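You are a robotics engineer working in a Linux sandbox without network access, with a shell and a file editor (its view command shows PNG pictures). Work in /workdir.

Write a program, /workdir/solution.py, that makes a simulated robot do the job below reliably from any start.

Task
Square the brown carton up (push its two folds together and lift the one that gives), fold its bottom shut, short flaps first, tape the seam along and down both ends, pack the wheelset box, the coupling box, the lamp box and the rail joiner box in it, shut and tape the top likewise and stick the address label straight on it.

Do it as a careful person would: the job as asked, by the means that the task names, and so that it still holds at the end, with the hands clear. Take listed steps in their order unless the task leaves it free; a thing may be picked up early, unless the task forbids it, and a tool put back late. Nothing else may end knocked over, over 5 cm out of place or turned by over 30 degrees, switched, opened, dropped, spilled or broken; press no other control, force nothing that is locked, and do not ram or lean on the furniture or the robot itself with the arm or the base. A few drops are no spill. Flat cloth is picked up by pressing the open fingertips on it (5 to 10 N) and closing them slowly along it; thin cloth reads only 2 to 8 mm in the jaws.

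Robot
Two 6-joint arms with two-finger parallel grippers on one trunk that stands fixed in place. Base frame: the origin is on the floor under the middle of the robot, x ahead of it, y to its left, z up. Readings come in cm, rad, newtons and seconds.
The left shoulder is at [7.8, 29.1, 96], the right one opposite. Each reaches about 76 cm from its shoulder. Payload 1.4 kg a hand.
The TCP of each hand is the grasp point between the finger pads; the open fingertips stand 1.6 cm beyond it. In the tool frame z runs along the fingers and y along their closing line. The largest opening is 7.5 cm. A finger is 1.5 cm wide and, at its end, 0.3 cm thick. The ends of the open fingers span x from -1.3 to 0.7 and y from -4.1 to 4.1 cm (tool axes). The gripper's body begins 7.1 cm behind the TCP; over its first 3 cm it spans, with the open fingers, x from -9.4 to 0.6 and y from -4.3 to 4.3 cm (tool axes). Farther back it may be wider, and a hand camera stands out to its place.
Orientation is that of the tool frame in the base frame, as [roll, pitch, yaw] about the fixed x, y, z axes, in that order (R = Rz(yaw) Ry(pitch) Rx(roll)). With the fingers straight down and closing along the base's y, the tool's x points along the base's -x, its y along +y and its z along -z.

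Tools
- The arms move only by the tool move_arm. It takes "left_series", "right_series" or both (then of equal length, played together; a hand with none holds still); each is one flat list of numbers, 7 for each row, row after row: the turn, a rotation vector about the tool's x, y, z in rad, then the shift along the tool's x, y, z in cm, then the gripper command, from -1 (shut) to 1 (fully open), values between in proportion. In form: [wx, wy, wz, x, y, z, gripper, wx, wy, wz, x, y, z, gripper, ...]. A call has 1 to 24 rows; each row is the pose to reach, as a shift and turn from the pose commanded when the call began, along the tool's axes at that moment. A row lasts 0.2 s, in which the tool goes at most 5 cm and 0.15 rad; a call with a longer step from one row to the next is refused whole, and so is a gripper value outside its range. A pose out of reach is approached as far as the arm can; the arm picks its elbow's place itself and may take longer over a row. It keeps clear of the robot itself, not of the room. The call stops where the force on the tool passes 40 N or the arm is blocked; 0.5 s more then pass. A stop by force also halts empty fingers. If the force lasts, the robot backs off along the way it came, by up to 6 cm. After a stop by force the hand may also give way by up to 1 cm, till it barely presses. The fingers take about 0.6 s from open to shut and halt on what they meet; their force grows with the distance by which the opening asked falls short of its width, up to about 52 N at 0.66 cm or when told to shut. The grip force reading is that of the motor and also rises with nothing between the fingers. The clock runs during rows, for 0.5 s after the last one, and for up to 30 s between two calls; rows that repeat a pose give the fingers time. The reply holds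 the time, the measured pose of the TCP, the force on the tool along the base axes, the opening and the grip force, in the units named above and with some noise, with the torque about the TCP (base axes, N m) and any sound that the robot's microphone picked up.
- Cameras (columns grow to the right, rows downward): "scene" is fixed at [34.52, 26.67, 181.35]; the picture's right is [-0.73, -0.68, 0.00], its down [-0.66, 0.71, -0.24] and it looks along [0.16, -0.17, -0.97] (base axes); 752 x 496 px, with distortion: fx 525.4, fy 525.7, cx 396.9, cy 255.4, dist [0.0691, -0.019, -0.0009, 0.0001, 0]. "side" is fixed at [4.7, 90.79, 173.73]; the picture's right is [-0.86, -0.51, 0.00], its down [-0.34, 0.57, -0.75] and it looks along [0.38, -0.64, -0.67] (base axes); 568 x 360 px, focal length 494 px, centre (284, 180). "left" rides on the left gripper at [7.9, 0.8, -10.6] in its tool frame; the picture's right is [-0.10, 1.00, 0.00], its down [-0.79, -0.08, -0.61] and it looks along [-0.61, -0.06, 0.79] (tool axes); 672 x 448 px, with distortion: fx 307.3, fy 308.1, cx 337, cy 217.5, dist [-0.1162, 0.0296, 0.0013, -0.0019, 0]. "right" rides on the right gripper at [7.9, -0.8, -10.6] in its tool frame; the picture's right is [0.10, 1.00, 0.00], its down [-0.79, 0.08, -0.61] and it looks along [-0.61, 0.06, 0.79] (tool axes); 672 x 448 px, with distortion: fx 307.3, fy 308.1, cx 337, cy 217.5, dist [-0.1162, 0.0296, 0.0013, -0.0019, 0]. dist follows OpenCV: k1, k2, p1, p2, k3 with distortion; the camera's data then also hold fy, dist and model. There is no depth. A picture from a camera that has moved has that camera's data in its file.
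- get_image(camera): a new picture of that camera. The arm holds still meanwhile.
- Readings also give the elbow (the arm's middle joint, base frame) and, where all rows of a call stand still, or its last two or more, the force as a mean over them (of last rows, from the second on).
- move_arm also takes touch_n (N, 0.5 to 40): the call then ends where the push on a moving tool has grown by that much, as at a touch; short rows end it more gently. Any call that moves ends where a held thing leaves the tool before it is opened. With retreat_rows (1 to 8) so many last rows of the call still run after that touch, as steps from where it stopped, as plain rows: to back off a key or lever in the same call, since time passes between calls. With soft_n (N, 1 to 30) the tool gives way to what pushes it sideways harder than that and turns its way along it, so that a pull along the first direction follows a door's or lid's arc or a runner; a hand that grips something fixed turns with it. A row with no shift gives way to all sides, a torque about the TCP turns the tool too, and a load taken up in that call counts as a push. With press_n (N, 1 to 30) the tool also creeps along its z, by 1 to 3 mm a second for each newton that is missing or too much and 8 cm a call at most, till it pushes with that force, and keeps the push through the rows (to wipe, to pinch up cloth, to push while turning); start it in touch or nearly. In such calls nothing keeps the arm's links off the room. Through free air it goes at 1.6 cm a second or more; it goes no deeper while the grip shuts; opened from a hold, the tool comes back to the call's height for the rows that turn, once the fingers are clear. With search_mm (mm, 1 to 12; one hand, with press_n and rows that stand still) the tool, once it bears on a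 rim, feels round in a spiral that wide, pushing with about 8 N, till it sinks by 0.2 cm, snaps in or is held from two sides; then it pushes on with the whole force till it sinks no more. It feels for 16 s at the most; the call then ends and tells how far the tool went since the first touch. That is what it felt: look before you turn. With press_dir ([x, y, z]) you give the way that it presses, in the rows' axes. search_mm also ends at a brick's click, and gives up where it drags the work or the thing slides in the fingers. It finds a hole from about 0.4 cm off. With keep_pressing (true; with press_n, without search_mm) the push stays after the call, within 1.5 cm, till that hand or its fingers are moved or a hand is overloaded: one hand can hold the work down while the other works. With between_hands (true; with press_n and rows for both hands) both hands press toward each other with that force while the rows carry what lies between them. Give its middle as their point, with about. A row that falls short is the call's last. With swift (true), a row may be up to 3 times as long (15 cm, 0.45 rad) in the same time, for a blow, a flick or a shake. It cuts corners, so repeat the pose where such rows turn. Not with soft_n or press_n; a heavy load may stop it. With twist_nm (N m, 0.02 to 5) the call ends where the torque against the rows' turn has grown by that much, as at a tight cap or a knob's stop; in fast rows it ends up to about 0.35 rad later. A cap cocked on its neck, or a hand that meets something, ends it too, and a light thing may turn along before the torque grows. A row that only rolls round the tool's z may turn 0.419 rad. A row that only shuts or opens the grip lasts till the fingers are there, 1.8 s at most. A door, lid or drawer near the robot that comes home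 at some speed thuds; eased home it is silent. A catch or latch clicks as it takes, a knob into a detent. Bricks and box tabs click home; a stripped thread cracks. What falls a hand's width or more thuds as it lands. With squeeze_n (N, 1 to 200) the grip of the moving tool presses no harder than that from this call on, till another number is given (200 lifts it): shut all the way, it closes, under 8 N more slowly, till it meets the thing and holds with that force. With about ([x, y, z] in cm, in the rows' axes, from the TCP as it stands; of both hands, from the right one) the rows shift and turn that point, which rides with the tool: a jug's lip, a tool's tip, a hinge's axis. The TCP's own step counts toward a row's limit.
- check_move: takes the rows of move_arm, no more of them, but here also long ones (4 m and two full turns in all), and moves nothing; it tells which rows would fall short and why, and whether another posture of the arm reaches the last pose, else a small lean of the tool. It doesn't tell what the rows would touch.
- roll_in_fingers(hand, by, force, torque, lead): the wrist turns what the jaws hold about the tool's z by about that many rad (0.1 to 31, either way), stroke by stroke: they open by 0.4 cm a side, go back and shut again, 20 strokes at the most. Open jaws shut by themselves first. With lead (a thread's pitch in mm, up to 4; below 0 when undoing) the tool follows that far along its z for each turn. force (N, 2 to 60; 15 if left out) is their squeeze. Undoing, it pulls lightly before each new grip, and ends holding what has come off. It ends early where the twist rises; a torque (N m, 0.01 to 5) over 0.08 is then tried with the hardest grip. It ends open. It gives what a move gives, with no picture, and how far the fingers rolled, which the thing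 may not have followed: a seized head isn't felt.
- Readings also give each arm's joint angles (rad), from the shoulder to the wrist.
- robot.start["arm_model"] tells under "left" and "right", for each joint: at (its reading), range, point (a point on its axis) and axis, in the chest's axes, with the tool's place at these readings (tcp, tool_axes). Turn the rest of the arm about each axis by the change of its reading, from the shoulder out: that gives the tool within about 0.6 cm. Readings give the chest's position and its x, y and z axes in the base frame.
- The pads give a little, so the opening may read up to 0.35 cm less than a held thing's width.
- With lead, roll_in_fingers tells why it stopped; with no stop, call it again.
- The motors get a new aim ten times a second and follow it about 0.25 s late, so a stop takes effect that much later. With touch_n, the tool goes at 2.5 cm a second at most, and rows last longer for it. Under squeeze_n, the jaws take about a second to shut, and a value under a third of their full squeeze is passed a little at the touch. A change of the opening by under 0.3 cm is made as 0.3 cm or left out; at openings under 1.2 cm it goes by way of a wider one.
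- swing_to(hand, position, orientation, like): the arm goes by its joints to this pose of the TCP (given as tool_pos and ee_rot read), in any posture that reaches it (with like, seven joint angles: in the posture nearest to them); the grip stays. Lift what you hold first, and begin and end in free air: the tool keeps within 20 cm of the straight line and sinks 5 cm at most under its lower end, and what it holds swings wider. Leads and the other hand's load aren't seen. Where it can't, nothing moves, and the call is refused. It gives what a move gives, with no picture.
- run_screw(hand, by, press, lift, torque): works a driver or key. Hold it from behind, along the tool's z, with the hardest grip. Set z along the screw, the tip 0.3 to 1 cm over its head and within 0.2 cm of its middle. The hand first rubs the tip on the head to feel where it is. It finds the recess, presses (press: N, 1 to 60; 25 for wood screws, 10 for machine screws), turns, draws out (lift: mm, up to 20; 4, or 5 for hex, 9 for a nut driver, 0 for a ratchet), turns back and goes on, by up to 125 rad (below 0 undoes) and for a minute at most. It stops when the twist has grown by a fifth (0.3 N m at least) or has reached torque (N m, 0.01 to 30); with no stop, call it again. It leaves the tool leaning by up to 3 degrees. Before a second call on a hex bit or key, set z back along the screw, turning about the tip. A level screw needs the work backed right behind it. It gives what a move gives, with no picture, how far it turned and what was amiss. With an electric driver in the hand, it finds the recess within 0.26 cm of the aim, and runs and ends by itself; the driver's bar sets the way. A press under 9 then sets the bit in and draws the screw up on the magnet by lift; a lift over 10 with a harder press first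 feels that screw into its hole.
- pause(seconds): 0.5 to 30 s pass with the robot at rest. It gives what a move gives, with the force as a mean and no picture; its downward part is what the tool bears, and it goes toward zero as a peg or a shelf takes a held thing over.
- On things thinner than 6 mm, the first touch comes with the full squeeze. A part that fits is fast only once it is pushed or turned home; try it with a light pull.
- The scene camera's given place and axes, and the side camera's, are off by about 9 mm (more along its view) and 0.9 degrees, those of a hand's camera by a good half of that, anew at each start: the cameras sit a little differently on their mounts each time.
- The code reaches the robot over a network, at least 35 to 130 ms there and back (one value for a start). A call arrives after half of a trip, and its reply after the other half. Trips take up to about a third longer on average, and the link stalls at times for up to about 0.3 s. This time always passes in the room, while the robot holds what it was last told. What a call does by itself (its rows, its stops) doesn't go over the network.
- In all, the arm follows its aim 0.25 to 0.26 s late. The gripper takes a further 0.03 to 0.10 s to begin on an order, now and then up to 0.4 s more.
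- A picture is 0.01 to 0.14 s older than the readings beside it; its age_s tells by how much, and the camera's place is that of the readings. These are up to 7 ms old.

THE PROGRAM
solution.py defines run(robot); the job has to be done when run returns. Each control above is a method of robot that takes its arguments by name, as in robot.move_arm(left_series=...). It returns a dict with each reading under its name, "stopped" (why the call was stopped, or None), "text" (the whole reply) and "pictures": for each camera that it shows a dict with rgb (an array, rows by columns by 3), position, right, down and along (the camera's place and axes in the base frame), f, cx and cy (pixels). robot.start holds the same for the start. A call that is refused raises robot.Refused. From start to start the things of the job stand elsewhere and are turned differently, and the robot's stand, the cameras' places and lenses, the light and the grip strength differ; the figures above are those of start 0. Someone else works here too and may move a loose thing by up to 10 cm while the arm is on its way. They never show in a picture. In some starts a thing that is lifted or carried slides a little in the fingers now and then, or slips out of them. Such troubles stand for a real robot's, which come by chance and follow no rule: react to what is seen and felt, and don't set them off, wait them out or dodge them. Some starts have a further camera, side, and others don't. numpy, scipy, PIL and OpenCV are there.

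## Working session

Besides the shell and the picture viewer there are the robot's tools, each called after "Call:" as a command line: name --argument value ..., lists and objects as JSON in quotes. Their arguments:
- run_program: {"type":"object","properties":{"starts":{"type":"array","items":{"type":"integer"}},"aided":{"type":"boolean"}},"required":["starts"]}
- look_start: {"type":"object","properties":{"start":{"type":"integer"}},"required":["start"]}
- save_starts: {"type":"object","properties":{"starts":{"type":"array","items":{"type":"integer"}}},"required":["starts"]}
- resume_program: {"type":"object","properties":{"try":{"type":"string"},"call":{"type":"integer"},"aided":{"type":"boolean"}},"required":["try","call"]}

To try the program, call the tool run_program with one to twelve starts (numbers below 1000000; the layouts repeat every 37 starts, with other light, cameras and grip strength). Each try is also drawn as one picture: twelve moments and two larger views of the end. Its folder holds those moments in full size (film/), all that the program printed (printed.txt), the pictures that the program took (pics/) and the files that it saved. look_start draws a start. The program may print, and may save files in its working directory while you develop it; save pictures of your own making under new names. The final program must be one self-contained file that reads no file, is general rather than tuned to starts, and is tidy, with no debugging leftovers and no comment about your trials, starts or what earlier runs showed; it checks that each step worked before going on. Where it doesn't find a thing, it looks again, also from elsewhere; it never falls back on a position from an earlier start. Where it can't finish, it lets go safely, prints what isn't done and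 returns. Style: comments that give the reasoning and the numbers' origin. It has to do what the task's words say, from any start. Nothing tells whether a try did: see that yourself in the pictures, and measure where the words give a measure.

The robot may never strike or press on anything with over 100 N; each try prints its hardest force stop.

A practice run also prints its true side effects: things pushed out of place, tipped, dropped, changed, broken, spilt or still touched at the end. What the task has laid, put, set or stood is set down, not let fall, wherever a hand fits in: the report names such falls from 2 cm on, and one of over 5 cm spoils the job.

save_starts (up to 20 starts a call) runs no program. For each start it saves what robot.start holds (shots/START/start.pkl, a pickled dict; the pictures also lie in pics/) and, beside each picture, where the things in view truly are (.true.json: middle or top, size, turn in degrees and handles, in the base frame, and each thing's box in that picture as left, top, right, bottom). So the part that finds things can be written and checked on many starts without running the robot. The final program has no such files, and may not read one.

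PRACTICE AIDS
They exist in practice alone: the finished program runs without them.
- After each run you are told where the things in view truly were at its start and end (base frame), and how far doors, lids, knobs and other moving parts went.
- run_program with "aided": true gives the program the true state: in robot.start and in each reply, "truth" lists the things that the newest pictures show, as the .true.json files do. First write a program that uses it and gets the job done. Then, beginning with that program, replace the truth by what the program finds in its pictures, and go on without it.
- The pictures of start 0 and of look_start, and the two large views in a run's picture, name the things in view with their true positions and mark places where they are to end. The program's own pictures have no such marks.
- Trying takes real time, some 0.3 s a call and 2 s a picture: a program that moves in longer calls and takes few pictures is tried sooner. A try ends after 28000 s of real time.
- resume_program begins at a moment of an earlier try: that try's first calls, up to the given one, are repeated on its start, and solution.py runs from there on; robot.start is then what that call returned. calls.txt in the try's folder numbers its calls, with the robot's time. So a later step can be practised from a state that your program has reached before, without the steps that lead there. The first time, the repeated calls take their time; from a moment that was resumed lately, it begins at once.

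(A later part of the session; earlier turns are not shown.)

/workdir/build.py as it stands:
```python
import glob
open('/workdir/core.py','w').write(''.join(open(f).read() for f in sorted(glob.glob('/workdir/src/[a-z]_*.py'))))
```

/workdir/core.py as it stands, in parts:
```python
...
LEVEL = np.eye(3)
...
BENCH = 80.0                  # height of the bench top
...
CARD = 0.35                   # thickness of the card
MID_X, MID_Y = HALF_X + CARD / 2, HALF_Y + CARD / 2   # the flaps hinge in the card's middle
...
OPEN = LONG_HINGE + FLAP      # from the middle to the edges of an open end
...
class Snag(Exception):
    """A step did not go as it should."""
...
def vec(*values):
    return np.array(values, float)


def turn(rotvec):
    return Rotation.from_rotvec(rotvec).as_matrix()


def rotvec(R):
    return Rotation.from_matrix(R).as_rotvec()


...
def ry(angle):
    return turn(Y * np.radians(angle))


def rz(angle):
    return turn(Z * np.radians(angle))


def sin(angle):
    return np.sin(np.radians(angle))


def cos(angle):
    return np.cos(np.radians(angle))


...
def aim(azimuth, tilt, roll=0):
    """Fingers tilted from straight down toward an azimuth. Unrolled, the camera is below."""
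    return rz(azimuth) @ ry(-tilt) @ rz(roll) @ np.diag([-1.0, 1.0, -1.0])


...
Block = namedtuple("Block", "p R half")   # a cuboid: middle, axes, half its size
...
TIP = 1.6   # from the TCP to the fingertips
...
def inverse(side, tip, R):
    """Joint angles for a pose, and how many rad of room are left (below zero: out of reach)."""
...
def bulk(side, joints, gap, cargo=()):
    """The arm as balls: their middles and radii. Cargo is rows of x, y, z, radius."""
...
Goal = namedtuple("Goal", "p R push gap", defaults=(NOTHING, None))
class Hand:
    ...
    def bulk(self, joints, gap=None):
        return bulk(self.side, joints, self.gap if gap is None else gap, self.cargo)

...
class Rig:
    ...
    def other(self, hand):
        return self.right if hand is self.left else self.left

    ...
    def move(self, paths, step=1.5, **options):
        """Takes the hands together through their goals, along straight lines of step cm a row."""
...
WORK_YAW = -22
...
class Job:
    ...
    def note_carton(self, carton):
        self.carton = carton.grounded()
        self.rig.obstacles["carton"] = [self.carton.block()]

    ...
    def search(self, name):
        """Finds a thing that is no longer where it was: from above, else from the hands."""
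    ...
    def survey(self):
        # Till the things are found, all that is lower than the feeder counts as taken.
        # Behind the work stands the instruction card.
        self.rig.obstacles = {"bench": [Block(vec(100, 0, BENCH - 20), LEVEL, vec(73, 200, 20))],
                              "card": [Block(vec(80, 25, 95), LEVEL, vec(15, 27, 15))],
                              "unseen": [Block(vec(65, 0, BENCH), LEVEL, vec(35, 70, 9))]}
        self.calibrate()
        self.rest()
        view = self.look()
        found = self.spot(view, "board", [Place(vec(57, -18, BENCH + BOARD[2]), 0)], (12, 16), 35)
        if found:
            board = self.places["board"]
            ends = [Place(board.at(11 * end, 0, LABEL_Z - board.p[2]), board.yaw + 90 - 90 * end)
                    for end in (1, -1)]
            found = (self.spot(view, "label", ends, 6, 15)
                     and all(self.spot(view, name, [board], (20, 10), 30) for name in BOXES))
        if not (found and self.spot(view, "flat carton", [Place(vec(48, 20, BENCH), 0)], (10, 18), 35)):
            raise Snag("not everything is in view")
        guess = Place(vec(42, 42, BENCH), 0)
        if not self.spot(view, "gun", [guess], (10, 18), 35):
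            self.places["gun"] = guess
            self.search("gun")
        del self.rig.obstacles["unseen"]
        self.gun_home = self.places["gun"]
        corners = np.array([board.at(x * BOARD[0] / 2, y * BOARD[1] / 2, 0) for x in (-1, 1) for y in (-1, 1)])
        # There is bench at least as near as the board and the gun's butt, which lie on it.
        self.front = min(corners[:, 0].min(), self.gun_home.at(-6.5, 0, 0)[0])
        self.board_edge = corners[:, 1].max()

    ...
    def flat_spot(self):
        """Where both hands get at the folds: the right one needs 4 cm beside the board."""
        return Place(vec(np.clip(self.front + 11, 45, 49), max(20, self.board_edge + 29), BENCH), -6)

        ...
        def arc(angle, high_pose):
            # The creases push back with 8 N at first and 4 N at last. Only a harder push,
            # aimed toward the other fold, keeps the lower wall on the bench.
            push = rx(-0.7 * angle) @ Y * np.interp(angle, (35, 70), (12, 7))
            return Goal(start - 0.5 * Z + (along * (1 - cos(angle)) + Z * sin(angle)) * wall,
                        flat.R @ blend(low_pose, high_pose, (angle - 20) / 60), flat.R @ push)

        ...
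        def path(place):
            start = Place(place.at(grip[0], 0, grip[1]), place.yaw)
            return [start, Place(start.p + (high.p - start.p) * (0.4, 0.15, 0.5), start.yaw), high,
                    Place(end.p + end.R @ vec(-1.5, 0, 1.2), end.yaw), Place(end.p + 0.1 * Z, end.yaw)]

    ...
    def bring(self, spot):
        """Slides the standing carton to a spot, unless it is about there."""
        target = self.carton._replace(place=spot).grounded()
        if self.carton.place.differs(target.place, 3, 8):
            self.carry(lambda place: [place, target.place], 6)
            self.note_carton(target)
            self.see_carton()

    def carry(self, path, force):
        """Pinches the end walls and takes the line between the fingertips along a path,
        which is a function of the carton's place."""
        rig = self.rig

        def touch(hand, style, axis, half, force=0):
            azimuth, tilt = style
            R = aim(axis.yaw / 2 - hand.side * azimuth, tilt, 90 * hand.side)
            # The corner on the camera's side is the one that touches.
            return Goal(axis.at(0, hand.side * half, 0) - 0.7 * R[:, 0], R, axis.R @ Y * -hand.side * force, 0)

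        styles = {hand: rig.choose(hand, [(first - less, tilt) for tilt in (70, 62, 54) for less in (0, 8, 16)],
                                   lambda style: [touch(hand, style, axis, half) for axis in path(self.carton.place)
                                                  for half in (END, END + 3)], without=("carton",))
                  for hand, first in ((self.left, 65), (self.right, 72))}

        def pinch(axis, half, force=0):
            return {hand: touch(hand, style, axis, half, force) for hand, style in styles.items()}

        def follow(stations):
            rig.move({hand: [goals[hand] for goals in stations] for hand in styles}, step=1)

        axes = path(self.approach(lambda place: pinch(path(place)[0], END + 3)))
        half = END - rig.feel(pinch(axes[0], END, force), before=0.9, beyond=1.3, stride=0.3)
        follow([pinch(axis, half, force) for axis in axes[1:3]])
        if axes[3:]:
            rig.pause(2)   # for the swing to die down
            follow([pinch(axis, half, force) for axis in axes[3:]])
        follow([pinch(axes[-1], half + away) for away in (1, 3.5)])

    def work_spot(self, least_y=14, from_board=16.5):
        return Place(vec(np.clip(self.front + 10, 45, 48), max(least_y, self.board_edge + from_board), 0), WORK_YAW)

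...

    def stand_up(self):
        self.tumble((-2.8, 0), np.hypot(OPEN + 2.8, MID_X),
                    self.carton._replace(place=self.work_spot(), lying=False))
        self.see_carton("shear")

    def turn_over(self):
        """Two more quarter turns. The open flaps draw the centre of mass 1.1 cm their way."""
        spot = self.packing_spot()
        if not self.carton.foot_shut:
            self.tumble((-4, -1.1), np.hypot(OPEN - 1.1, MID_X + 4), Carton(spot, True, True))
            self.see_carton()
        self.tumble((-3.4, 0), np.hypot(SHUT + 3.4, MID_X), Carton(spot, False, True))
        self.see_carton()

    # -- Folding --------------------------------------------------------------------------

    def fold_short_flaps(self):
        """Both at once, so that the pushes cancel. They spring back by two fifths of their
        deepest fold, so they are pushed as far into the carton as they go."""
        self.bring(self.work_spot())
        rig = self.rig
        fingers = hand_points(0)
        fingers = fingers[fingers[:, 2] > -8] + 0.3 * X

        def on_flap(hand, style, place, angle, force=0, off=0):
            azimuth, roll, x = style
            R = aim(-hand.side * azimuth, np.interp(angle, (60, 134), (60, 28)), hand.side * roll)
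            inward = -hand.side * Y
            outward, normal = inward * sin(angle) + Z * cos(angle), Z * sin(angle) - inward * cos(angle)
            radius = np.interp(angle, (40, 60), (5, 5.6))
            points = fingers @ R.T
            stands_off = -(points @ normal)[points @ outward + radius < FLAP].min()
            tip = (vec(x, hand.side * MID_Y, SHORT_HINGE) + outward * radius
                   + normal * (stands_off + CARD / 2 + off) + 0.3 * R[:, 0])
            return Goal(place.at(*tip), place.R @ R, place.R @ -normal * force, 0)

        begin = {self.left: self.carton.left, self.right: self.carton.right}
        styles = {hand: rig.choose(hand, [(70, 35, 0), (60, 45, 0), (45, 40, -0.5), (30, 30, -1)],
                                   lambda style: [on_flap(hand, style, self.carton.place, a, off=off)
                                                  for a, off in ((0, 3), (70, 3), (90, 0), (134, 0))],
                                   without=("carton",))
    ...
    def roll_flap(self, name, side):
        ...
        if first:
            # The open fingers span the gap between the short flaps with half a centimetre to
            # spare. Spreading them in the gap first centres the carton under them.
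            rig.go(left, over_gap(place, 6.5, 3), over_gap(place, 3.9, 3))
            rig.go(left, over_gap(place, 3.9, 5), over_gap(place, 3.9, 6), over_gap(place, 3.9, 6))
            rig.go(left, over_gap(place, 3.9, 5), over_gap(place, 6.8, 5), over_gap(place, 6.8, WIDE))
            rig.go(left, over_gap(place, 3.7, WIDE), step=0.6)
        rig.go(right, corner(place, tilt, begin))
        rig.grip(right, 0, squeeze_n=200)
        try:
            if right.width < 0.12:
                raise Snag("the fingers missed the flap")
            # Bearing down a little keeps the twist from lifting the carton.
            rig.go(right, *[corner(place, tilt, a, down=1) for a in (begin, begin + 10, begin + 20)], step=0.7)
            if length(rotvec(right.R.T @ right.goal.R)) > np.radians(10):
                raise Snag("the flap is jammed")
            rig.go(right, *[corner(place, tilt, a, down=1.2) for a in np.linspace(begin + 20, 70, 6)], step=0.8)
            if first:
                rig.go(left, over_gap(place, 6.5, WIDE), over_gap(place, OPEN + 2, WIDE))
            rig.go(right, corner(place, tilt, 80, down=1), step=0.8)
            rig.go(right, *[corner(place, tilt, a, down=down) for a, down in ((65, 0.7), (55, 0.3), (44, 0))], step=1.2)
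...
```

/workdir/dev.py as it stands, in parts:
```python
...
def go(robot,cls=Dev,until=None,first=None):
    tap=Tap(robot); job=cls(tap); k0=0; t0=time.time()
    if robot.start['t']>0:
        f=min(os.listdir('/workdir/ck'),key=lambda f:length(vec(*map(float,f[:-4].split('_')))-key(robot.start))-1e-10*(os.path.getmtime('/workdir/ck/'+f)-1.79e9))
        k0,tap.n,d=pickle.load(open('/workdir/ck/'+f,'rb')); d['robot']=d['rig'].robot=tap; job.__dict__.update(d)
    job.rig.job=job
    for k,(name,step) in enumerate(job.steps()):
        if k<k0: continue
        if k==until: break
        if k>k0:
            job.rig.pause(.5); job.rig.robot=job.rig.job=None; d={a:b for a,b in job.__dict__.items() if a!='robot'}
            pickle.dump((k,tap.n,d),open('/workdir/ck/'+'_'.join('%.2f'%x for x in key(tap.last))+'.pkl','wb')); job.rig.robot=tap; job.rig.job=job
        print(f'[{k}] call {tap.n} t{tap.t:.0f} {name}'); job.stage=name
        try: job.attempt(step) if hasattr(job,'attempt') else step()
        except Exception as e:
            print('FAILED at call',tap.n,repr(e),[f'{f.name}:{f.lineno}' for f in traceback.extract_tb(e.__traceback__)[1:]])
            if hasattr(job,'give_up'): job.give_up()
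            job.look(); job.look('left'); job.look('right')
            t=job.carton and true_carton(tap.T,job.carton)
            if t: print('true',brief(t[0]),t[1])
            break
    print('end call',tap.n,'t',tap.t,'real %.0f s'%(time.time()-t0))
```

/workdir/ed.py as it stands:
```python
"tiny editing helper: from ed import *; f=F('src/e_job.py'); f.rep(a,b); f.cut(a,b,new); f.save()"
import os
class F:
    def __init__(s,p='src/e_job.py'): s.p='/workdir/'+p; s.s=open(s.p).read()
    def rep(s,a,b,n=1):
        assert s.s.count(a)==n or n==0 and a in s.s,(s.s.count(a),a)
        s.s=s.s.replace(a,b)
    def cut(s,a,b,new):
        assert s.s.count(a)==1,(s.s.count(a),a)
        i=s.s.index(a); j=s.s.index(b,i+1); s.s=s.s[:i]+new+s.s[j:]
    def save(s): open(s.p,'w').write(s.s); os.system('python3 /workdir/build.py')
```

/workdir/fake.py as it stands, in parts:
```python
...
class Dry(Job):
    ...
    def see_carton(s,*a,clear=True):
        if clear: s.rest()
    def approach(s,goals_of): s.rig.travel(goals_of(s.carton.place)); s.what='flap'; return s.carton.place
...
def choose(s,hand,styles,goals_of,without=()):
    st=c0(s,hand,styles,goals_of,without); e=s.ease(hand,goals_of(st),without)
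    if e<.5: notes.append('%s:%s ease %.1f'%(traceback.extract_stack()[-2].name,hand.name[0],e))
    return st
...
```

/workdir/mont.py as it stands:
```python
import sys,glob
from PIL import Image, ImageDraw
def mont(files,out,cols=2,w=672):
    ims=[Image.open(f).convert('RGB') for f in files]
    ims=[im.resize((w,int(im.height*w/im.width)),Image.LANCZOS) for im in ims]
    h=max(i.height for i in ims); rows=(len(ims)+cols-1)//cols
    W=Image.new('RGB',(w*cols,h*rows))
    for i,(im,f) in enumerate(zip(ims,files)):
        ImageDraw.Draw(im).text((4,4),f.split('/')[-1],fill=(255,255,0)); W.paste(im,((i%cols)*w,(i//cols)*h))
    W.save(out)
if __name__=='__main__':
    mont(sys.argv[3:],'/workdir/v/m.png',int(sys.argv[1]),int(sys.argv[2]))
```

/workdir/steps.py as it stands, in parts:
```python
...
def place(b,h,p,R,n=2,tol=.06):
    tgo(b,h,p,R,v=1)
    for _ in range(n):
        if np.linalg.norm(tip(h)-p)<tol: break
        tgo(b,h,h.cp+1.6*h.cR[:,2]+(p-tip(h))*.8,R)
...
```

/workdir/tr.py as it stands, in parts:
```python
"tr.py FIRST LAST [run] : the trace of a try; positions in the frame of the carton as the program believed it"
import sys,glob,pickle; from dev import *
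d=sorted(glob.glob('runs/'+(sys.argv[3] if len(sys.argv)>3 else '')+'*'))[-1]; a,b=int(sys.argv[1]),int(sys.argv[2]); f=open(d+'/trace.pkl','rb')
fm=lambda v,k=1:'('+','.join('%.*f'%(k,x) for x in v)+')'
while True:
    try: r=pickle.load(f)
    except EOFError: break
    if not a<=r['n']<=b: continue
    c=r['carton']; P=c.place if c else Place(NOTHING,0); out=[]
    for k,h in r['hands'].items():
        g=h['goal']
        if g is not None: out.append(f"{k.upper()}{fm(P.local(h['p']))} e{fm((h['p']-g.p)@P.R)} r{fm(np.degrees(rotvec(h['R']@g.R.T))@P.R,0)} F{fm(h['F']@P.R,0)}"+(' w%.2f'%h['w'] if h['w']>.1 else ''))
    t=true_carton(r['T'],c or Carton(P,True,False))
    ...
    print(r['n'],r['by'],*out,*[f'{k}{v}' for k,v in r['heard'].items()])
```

```bash
cd /workdir && python3 - <<'EOF'
from ed import *
f=F()
f.cut("    def stand_up(self):","    def turn_over",'''    def stand_up(self):
        """The open tube would shear in a pinch, so each hand grips a short flap. The wrists
        pitch through only half the turn; then they take a new grip, one after the other."""
        rig = self.rig
        spot = self.work_spot()._replace(yaw=0)

        def on_flap(hand, start, grip, turned, up=0.7, out=0, gap=None):
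            """A grip is how far across the flap it is, and the tilt it would have at no turn."""
            across, tilt = grip
            share = min(turned / 45, 1)
            middle = start.p + (spot.p - start.p) * share
            middle[2] = BENCH + OPEN * sin(turned) + (MID_X + CARD / 2) * cos(turned) + up
            R = rz(start.yaw * (1 - share)) @ ry(turned)
            return Goal(middle + R @ vec(2.6 - OPEN - out, hand.side * MID_Y, across), R @ aim(0, tilt), gap=gap)

        def easiest(hand, across, tilts, turns):
            return rig.choose(hand, [(across, tilt) for tilt in tilts], lambda grip: [
                on_flap(hand, self.carton.place, grip, turned, out=out) for turned in turns for out in (0, 2)],
                without=("carton", "unseen"))

        # Low on the flap at first, for the fingers' slanted backs to clear the upper flap.
        first = {hand: easiest(hand, -4.5, range(72, 54, -4), (0, 45)) for hand in rig.hands}
        second = {hand: easiest(hand, 1, range(108, 140, 5), (45, 90)) for hand in rig.hands}
        start = self.approach(lambda place: {
            hand: on_flap(hand, place, (-3.5, tilt - 8), 0, out=4.5, gap=4.5) for hand, (_, tilt) in first.items()})

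        def together(grips, *stations, **options):
            rig.move({hand: [on_flap(hand, start, grip, *station) for station in stations]
                      for hand, grip in grips.items()}, **options)

        together(first, (0, 0))
        for hand in rig.hands:
            self.grip_card(hand)
        together(first, *[(turned,) for turned in (0, 15, 30, 45)], step=1.2)
        for hand, grip in second.items():
            rig.grip(hand, 2)
            together({hand: grip}, (45,))
            self.grip_card(hand)
        together(second, (60,), (75,), (90,), (90, 0.2), step=1.2)
        self.note_carton(self.carton._replace(place=spot, lying=False))
        together(second, (90, 0.2, 0, 3), (90, 0.2, 0, 3), (90, 0.2, 5))
        self.see_carton("shear")

    def grip_card(self, hand):
        self.rig.grip(hand, 0, squeeze_n=200)
        if hand.width < 0.12:
            raise Snag("the fingers missed the flap")

''')
f.rep('without=("carton", "unseen"))','without=("carton",))')
f.rep('''        self.bring(self.work_spot())
        rig = self.rig
        fingers''','''        self.bring(self.work_spot()._replace(yaw=np.clip(self.carton.place.yaw, WORK_YAW, 0)))
        rig = self.rig
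        fingers''')
f.rep('''        rig.grip(right, 0, squeeze_n=200)
        try:
            if right.width < 0.12:
                raise Snag("the fingers missed the flap")
''','''        try:
            self.grip_card(right)
''')
f.save()
EOF
python3 fake.py 31 0 & python3 fake.py 4 20; wait
```

```text
4 calls 340 rows 3578 28s [3](-0.04, 'r', 'D', 'together') [10](-0.01, 'l', 'J4', 'put_in') [11](-0.0, 'l', 'J4', 'put_in') carry:l ease 0.4
31 calls 337 rows 3495 29s carry:l ease 0.4
20 calls 341 rows 3576 25s carry:l ease 0.4 slide_gun:l ease 0.4
0 calls 340 rows 3604 29s [3](-0.04, 'r', 'D', 'together') [10](-0.01, 'l', 'D', 'travel') [11](-0.0, 'l', 'J4', 'put_in') carry:l ease 0.4
```

```bash
cd /workdir && python3 - <<'EOF'
from ed import *
f=F()
f.rep('''(90, 0.2, 0, 3), (90, 0.2, 0, 3), (90, 0.2, 5))
''','''(90, 0.2, 0, 3), (90, 0.2, 0, 3))
        rig.move({hand: [Goal(hand.goal.p - 6 * hand.goal.R[:, 2], hand.goal.R)] for hand in rig.hands})
''')
f.save()
EOF
```

```text
(no output)
```

Call:
resume_program --try "069_start31" --call 59 --aided true

```text
start 31: the program ran to its end; ended at 140 s after 5 calls; force stops 0; side effects: none; picture: runs/070_start31/film.png
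truly, at the start (base frame, cm): brown carton middle [48.0, 20.5, 80.2], turned -90.0 degrees; wheelset box middle [45.0, -12.7, 83.1], turned 0.0 degrees; brown carton inside top [44.0, 20.5, 87.6], turned -90.0 degrees; coupling box middle [44.9, -22.1, 82.6], turned 2.0 degrees; lamp box middle [55.3, -12.7, 82.8], turned -2.0 degrees; rail joiner box middle [55.0, -22.1, 82.7], turned -2.0 degrees; address label middle [67.0, -17.5, 88.9], turned -90.0 degrees; spares board middle [56.0, -17.5, 80.7], turned -90.0 degrees; brown carton back bottom flap middle [39.7, 6.0, 81.1], turned to 0.0 degrees (shut 90.0, open 0.0); brown carton right bottom flap middle [40.1, 2.7, 80.4], turned to -0.0 degrees (shut 90.0, open 0.0); brown carton front bottom flap middle [39.7, 20.5, 80.2], turned to 0.0 degrees (shut 90.0, open 0.0); brown carton left bottom flap middle [40.1, 23.8, 80.8], turned to 0.0 degrees (shut 90.0, open 0.0); brown carton back wall middle [48.0, 6.0, 81.1], turned to 178.0 degrees (shut 90.0, open 0.0); label feeder middle [69.6, -17.5, 85.1], turned -90.0 degrees; brown carton right wall middle [48.0, 2.7, 80.4], turned to 2.0 degrees (shut 90.0, open 0.0); brown carton left wall middle [48.0, 23.8, 80.8], turned to 2.0 degrees (shut 90.0, open 0.0)
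truly, at the end (base frame, cm): brown carton middle [48.3, 21.7, 80.2], turned -90.0 degrees; wheelset box middle [45.0, -12.7, 83.1], turned 0.0 degrees; brown carton inside top [44.3, 21.7, 87.6], turned -90.0 degrees; coupling box middle [44.9, -22.1, 82.6], turned 2.0 degrees; lamp box middle [55.3, -12.7, 82.8], turned -2.0 degrees; rail joiner box middle [55.0, -22.1, 82.7], turned -2.0 degrees; address label middle [67.0, -17.5, 88.9], turned -90.0 degrees; brown carton left bottom flap middle [40.4, 32.5, 87.6], turned to -0.0 degrees (shut 90.0, open 0.0); brown carton right bottom flap middle [40.5, 11.1, 87.6], turned to -0.0 degrees (shut 90.0, open 0.0); brown carton front bottom flap middle [40.0, 21.7, 80.2], turned to 0.1 degrees (shut 90.0, open 0.0); brown carton left wall middle [48.3, 32.5, 87.6], turned to 91.0 degrees (shut 90.0, open 0.0); brown carton back bottom flap middle [40.0, 22.0, 95.0], turned to 0.0 degrees (shut 90.0, open 0.0); brown carton right wall middle [48.3, 11.2, 87.6], turned to 91.0 degrees (shut 90.0, open 0.0); brown carton back wall middle [48.3, 22.0, 95.0], turned to 89.0 degrees (shut 90.0, open 0.0); brown carton left top flap middle [56.1, 32.5, 87.6], turned to -0.0 degrees (shut 90.0, open 0.0); brown carton right top flap middle [56.2, 11.2, 87.6], turned to -0.0 degrees (shut 90.0, open 0.0)
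truly, parts that move: brown carton back bottom flap turns from 90 (shut) to 0 (open) degrees: 0 at the start, 0 to 0 on the way, 0 at the end; brown carton right bottom flap turns from 90 (shut) to 0 (open) degrees: -0 at the start, -0 to -0 on the way, -0 at the end; brown carton front bottom flap turns from 90 (shut) to 0 (open) degrees: 0 at the start, 0 to 0.1 on the way, 0.1 at the end; brown carton left bottom flap turns from 90 (shut) to 0 (open) degrees: 0 at the start, 0 to 0 on the way, -0 at the end; brown carton back wall turns from 90 (shut) to 0 (open) degrees: 178 at the start, 45 to 178 on the way, 89 at the end; brown carton right wall turns from 90 (shut) to 0 (open) degrees: 2 at the start, 2 to 91 on the way, 91 at the end; brown carton left wall turns from 90 (shut) to 0 (open) degrees: 2 at the start, 2 to 135 on the way, 91 at the end; brown carton left top flap turns from 90 (shut) to 0 (open) degrees: 0 at the start, 0 to 0 on the way, -0 at the end
[3] call 59 t131 stand the carton bottom up
   !! 61 ["right hand out of reach, approached as far as the arm can: row 19 (row 19: the arm would meet the robot's body"]
FAILED at call 61 Snag('the right hand fell short of its pose') ['stand_up:1392', 'approach:1040', 'travel:500', '_send:75', 'send:428']
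true [48.3 21.8 87.6] 0 s1 n0 f0 l-0 r-0 0.002416277917803809
end call 64 t 139.7 real 10 s
```

```bash
cd /workdir && cat > x2.py <<'EOF'
from dev import *
class Exp(Dev):
    def stand_up(s):
        rig=s.rig; first=True
        for hand in rig.hands[::-1]:
          for y in (-30,-15,0,12,22) if hand is s.right else (30,12):
            out=[]
            for z,tilt in ((85,64),(85,45),(92,64),(102,64),(112,64)):
                R=aim(0,tilt); p0,R0=hand.command; xs=np.arange(50,26,-1.)
                rows=[[*rotvec(R0.T@R),*((vec(x,y,z)-TIP*R[:,2]-p0)@R0+TIP*Z),0] for x in xs]
                t=s.robot.r.check_move(**{hand.name+'_series':[float(v) for r in rows for v in r]})['text']
                if first and 'body' in t: print(t[:600]); first=False
                m=re.search(r'rows? (\d+)[^;)]*?body',t)
                if m:
                    p=vec(xs[int(m[1])-1],y,z); q,room=inverse(hand.side,p,R); mid,rad=hand.bulk(q,3.75); k=(mid[:,0]-rad)[:-8].argmin()
                    out.append('z%d t%d x%d room%.2f near%s'%(z,tilt,p[0],room,mid[k]))
            print(hand.name,y,*out,sep=' | ')
        raise SystemError
EOF
cat > solution.py <<'EOF'
import sys; sys.path.insert(0,'/workdir')
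import dev,x2
def run(robot): dev.go(robot,x2.Exp,4)
EOF
python3 mont.py 2 700 start0/pics/000_side.png start0/pics/000_scene.png
```

```text
(no output)
```

Call:
resume_program --try "069_start31" --call 59 --aided true

```text
start 31: the program ran to its end; ended at 136 s after 38 calls; force stops 0; side effects: none; picture: runs/071_start31/film.png
truly, at the start (base frame, cm): brown carton middle [48.0, 20.5, 80.2], turned -90.0 degrees; wheelset box middle [45.0, -12.7, 83.1], turned 0.0 degrees; brown carton inside top [44.0, 20.5, 87.6], turned -90.0 degrees; coupling box middle [44.9, -22.1, 82.6], turned 2.0 degrees; lamp box middle [55.3, -12.7, 82.8], turned -2.0 degrees; rail joiner box middle [55.0, -22.1, 82.7], turned -2.0 degrees; address label middle [67.0, -17.5, 88.9], turned -90.0 degrees; spares board middle [56.0, -17.5, 80.7], turned -90.0 degrees; brown carton back bottom flap middle [39.7, 6.0, 81.1], turned to 0.0 degrees (shut 90.0, open 0.0); brown carton right bottom flap middle [40.1, 2.7, 80.4], turned to -0.0 degrees (shut 90.0, open 0.0); brown carton front bottom flap middle [39.7, 20.5, 80.2], turned to 0.0 degrees (shut 90.0, open 0.0); brown carton left bottom flap middle [40.1, 23.8, 80.8], turned to 0.0 degrees (shut 90.0, open 0.0); brown carton back wall middle [48.0, 6.0, 81.1], turned to 178.0 degrees (shut 90.0, open 0.0); label feeder middle [69.6, -17.5, 85.1], turned -90.0 degrees; brown carton right wall middle [48.0, 2.7, 80.4], turned to 2.0 degrees (shut 90.0, open 0.0); brown carton left wall middle [48.0, 23.8, 80.8], turned to 2.0 degrees (shut 90.0, open 0.0)
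truly, at the end (base frame, cm): brown carton middle [48.3, 21.7, 80.2], turned -90.0 degrees; wheelset box middle [45.0, -12.7, 83.1], turned 0.0 degrees; coupling box middle [44.9, -22.1, 82.6], turned 2.0 degrees; lamp box middle [55.3, -12.7, 82.8], turned -2.0 degrees; rail joiner box middle [55.0, -22.1, 82.7], turned -2.0 degrees; address label middle [67.0, -17.5, 88.9], turned -90.0 degrees; red tape gun middle [41.2, 58.9, 82.9], turned 97.0 degrees; brown carton left bottom flap middle [40.4, 32.5, 87.6], turned to -0.0 degrees (shut 90.0, open 0.0); brown carton left wall middle [48.3, 32.5, 87.6], turned to 91.0 degrees (shut 90.0, open 0.0); brown carton back bottom flap middle [40.0, 22.0, 95.0], turned to 0.0 degrees (shut 90.0, open 0.0); brown carton left top flap middle [56.1, 32.5, 87.6], turned to -0.0 degrees (shut 90.0, open 0.0); brown carton back wall middle [48.3, 22.0, 95.0], turned to 89.0 degrees (shut 90.0, open 0.0); brown carton front bottom flap middle [40.0, 21.7, 80.2], turned to 0.1 degrees (shut 90.0, open 0.0); brown carton back top flap middle [56.6, 22.0, 95.0], turned to 0.0 degrees (shut 90.0, open 0.0)
truly, parts that move: brown carton back bottom flap turns from 90 (shut) to 0 (open) degrees: 0 at the start, 0 to 0 on the way, 0 at the end; brown carton right bottom flap turns from 90 (shut) to 0 (open) degrees: -0 at the start, -0 to -0 on the way, -0 at the end; brown carton front bottom flap turns from 90 (shut) to 0 (open) degrees: 0 at the start, 0 to 0.1 on the way, 0.1 at the end; brown carton left bottom flap turns from 90 (shut) to 0 (open) degrees: 0 at the start, 0 to 0 on the way, -0 at the end; brown carton back wall turns from 90 (shut) to 0 (open) degrees: 178 at the start, 89 to 178 on the way, 89 at the end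; brown carton right wall turns from 90 (shut) to 0 (open) degrees: 2 at the start, 2 to 2 on the way, 2 at the end; brown carton left wall turns from 90 (shut) to 0 (open) degrees: 2 at the start, 2 to 91 on the way, 91 at the end; brown carton left top flap turns from 90 (shut) to 0 (open) degrees: -0 at the start, -0 to -0 on the way, -0 at the end
[3] call 59 t131 stand the carton bottom up
right hand would fall short: row 24 (row 24: the arm would meet the robot's body; short by 0.4 cm and 0.0 rad; no clear posture reaches the last pose from here; it does with the tool turned by [0.122, 0.192, 0.14] rad about the base axes)
right | -30 | z85 t45 x27 room0.10 near[  9.  -32.3  88.2] | z92 t64 x27 room0.10 near[  7.7 -30.  102.6] | z102 t64 x28 room0.39 near[  8.7 -30.  112.6]
right | -15 | z85 t64 x33 room0.17 near[ 13.7 -15.   95.6]
right | 0 | z85 t64 x33 room0.56 near[13.7  0.  95.6]
right | 12 | z85 t64 x33 room0.50 near[13.7 12.  95.6]
right | 22
left | 30 | z85 t45 x27 room0.10 near[ 9.  27.7 88.2] | z92 t64 x27 room0.10 near[  7.7  30.  102.6] | z102 t64 x28 room0.39 near[  8.7  30.  112.6]
left | 12 | z85 t64 x33 room0.28 near[13.7 12.  95.6]
FAILED at call 59 SystemError() ['stand_up:18']
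true [48.3 21.8 87.6] 0 s1 n0 f0 l-0 r0 0.021828147482480808
end call 62 t 130.7 real 10 s
```

View /workdir/v/m.png

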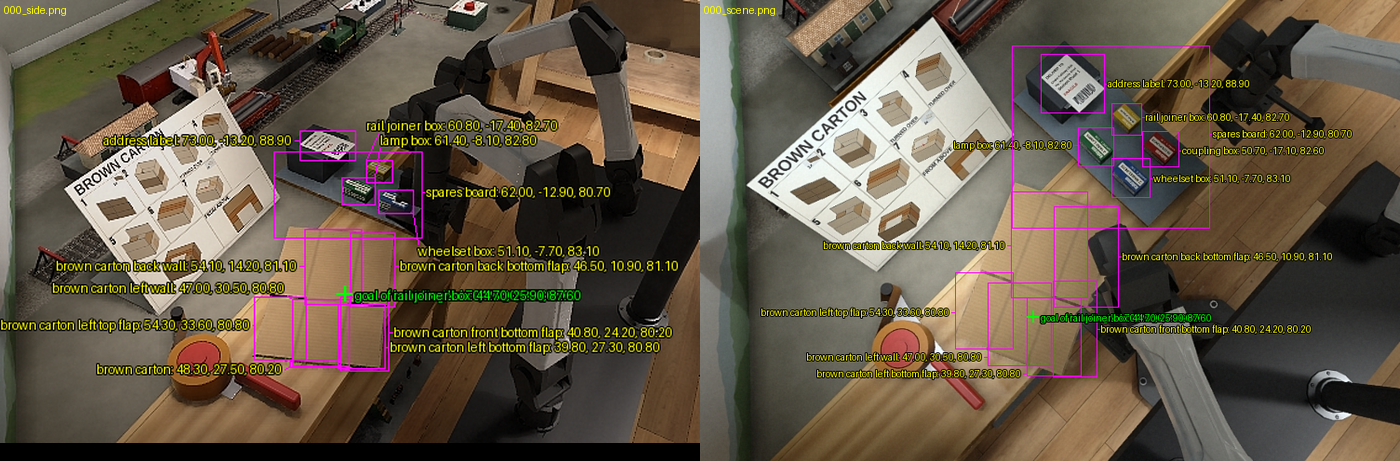

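```bash
cd /workdir && python3 - <<'EOF'
from ed import *
f=F()
f.rep('''                              "card": [''','''                              "trunk": [Block(vec(0, 0, 66.5), LEVEL, vec(15, 45, 20))],
                              "card": [''')
f.rep("vec(np.clip(self.front + 11, 45, 49), max(20","vec(48.5, max(20")
f.rep('''hand: on_flap(hand, place, (-3.5, tilt - 8), 0, out=4.5, gap=4.5) for hand, (_, tilt) in first.items()})''','''hand: on_flap(hand, place, (-2.5, 48), 0, out=4.8, gap=4.5) for hand in rig.hands})''')
f.rep('''        together(first, (0, 0))
''','''        together(first, (0, 0, 2.4), (0, 0))
''')
f.save()
EOF
cat > solution.py <<'EOF'
import sys; sys.path.insert(0,'/workdir')
import dev
def run(robot): dev.go(robot)
EOF
sed -i 's/^    job.rig.job=job$/    job.rig.job=job\n    if k0: job.rig.obstacles.setdefault("trunk",[Block(vec(0,0,66.5),LEVEL,vec(15,45,20))])/' dev.py
```

```text
(no output)
```

Call:
resume_program --try "069_start31" --call 59 --aided true

```text
start 31: the program ran to its end; ended at 436 s after 151 calls; force stops 0; side effects: pk gun is still touched; picture: runs/072_start31/film.png
truly, at the start (base frame, cm): brown carton middle [48.0, 20.5, 80.2], turned -90.0 degrees; wheelset box middle [45.0, -12.7, 83.1], turned 0.0 degrees; brown carton inside top [44.0, 20.5, 87.6], turned -90.0 degrees; coupling box middle [44.9, -22.1, 82.6], turned 2.0 degrees; lamp box middle [55.3, -12.7, 82.8], turned -2.0 degrees; rail joiner box middle [55.0, -22.1, 82.7], turned -2.0 degrees; address label middle [67.0, -17.5, 88.9], turned -90.0 degrees; spares board middle [56.0, -17.5, 80.7], turned -90.0 degrees; brown carton back bottom flap middle [39.7, 6.0, 81.1], turned to 0.0 degrees (shut 90.0,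 open 0.0); brown carton right bottom flap middle [40.1, 2.7, 80.4], turned to -0.0 degrees (shut 90.0, open 0.0); brown carton front bottom flap middle [39.7, 20.5, 80.2], turned to 0.0 degrees (shut 90.0, open 0.0); brown carton left bottom flap middle [40.1, 23.8, 80.8], turned to 0.0 degrees (shut 90.0, open 0.0); brown carton back wall middle [48.0, 6.0, 81.1], turned to 178.0 degrees (shut 90.0, open 0.0); label feeder middle [69.6, -17.5, 85.1], turned -90.0 degrees; brown carton right wall middle [48.0, 2.7, 80.4], turned to 2.0 degrees (shut 90.0, open 0.0); brown carton left wall middle [48.0, 23.8, 80.8], turned to 2.0 degrees (shut 90.0, open 0.0)
truly, at the end (base frame, cm): brown carton middle [40.0, 16.7, 91.9], turned -114.0 degrees; wheelset box middle [45.0, -12.7, 83.1], turned 0.0 degrees; brown carton inside top [46.8, 13.6, 95.9], turned -114.0 degrees; coupling box middle [44.9, -22.1, 82.6], turned 2.0 degrees; lamp box middle [55.3, -12.7, 82.8], turned -2.0 degrees; rail joiner box middle [55.0, -22.1, 82.7], turned -2.0 degrees; address label middle [67.0, -17.5, 88.9], turned -90.0 degrees; red tape gun middle [55.8, 31.9, 117.2], turned -112.0 degrees; brown carton right bottom flap middle [43.9, 7.3, 96.1], turned to 90.0 degrees (shut 90.0, open 0.0); brown carton back bottom flap middle [50.3, 12.2, 96.4], turned to 90.3 degrees (shut 90.0, open 0.0); brown carton right wall middle [42.4, 4.0, 91.9], turned to 90.5 degrees (shut 90.0, open 0.0); brown carton back wall middle [53.6, 10.7, 91.9], turned to 89.5 degrees (shut 90.0, open 0.0); brown carton front bottom flap middle [43.4, 15.2, 96.5], turned to 90.2 degrees (shut 90.0, open 0.0); brown carton left bottom flap middle [49.7, 20.0, 96.1], turned to 90.0 degrees (shut 90.0,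 open 0.0); brown carton right top flap middle [42.4, 4.0, 84.0], turned to -0.0 degrees (shut 90.0, open 0.0); brown carton back top flap middle [53.6, 10.7, 83.6], turned to 1.0 degrees (shut 90.0, open 0.0)
truly, parts that move: brown carton back bottom flap turns from 90 (shut) to 0 (open) degrees: 0 at the start, -2.6 to 90.3 on the way, 90.3 at the end; brown carton right bottom flap turns from 90 (shut) to 0 (open) degrees: -0 at the start, -1.9 to 144.3 on the way, 90 at the end; brown carton front bottom flap turns from 90 (shut) to 0 (open) degrees: 0 at the start, -0.5 to 90.3 on the way, 90.2 at the end; brown carton left bottom flap turns from 90 (shut) to 0 (open) degrees: 0 at the start, -2.2 to 142.2 on the way, 90 at the end; brown carton back wall turns from 90 (shut) to 0 (open) degrees: 178 at the start, 84.8 to 178 on the way, 89.5 at the end; brown carton right wall turns from 90 (shut) to 0 (open) degrees: 2 at the start, 2 to 95.2 on the way, 90.5 at the end; brown carton left wall turns from 90 (shut) to 0 (open) degrees: 2 at the start, 2 to 95.2 on the way, 91.2 at the end; brown carton left top flap turns from 90 (shut) to 0 (open) degrees: -0 at the start, -0 to 0.1 on the way, 0.1 at the end
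[3] call 59 t131 stand the carton bottom up
    78 true [49.9 13.  91.9] -6 s2 n-0 f0 l-1 r0 tilt 0 | err [ 0.1 -0. ] 0 s-1
[4] call 79 t177 fold the short flaps of the bottom
    93 true [44.9 13.9 91.9] -5 s3 n-0 f0 l-1 r0 tilt 0 | err [0.1 0.1] 0
    103 true [45.  13.8 91.9] -5 s1 n-0 f0 l81 r80 tilt 0 | err [0.1 0.2] -0 s-1 l+2 r+15
[5] call 104 t231 fold the long flaps of the bottom
    118 true [45.1 14.  91.9] -21 s2 n-0 f0 l81 r80 tilt 0 | err [0.1 0.1] -0
    137 true [45.6 14.3 91.9] -24 s2 n-0 f44 l88 r80 tilt 0 | err [ 0.  -0.2] 1 n+0 f-3
    149 true [47.1 13.8 91.9] -26 s1 n39 f44 l87 r80 tilt 0 | err [-0.2  0.3] -0 n+5 f-12
[6] call 150 t327 tape the bottom
    178 true [47.1 13.7 91.9] -26 s1 n90 f90 l90 r90 tilt 0 | err [0.1 0.1] 3
FAILED at call 207 Snag("the tape didn't take everywhere") ['tape:1541', 'lay_strip:1626']
true [46.9 13.7 91.9] -25 s1 n90 f90 l90 r90 0.456883297142411
end call 210 t 435.7 real 296 s
```

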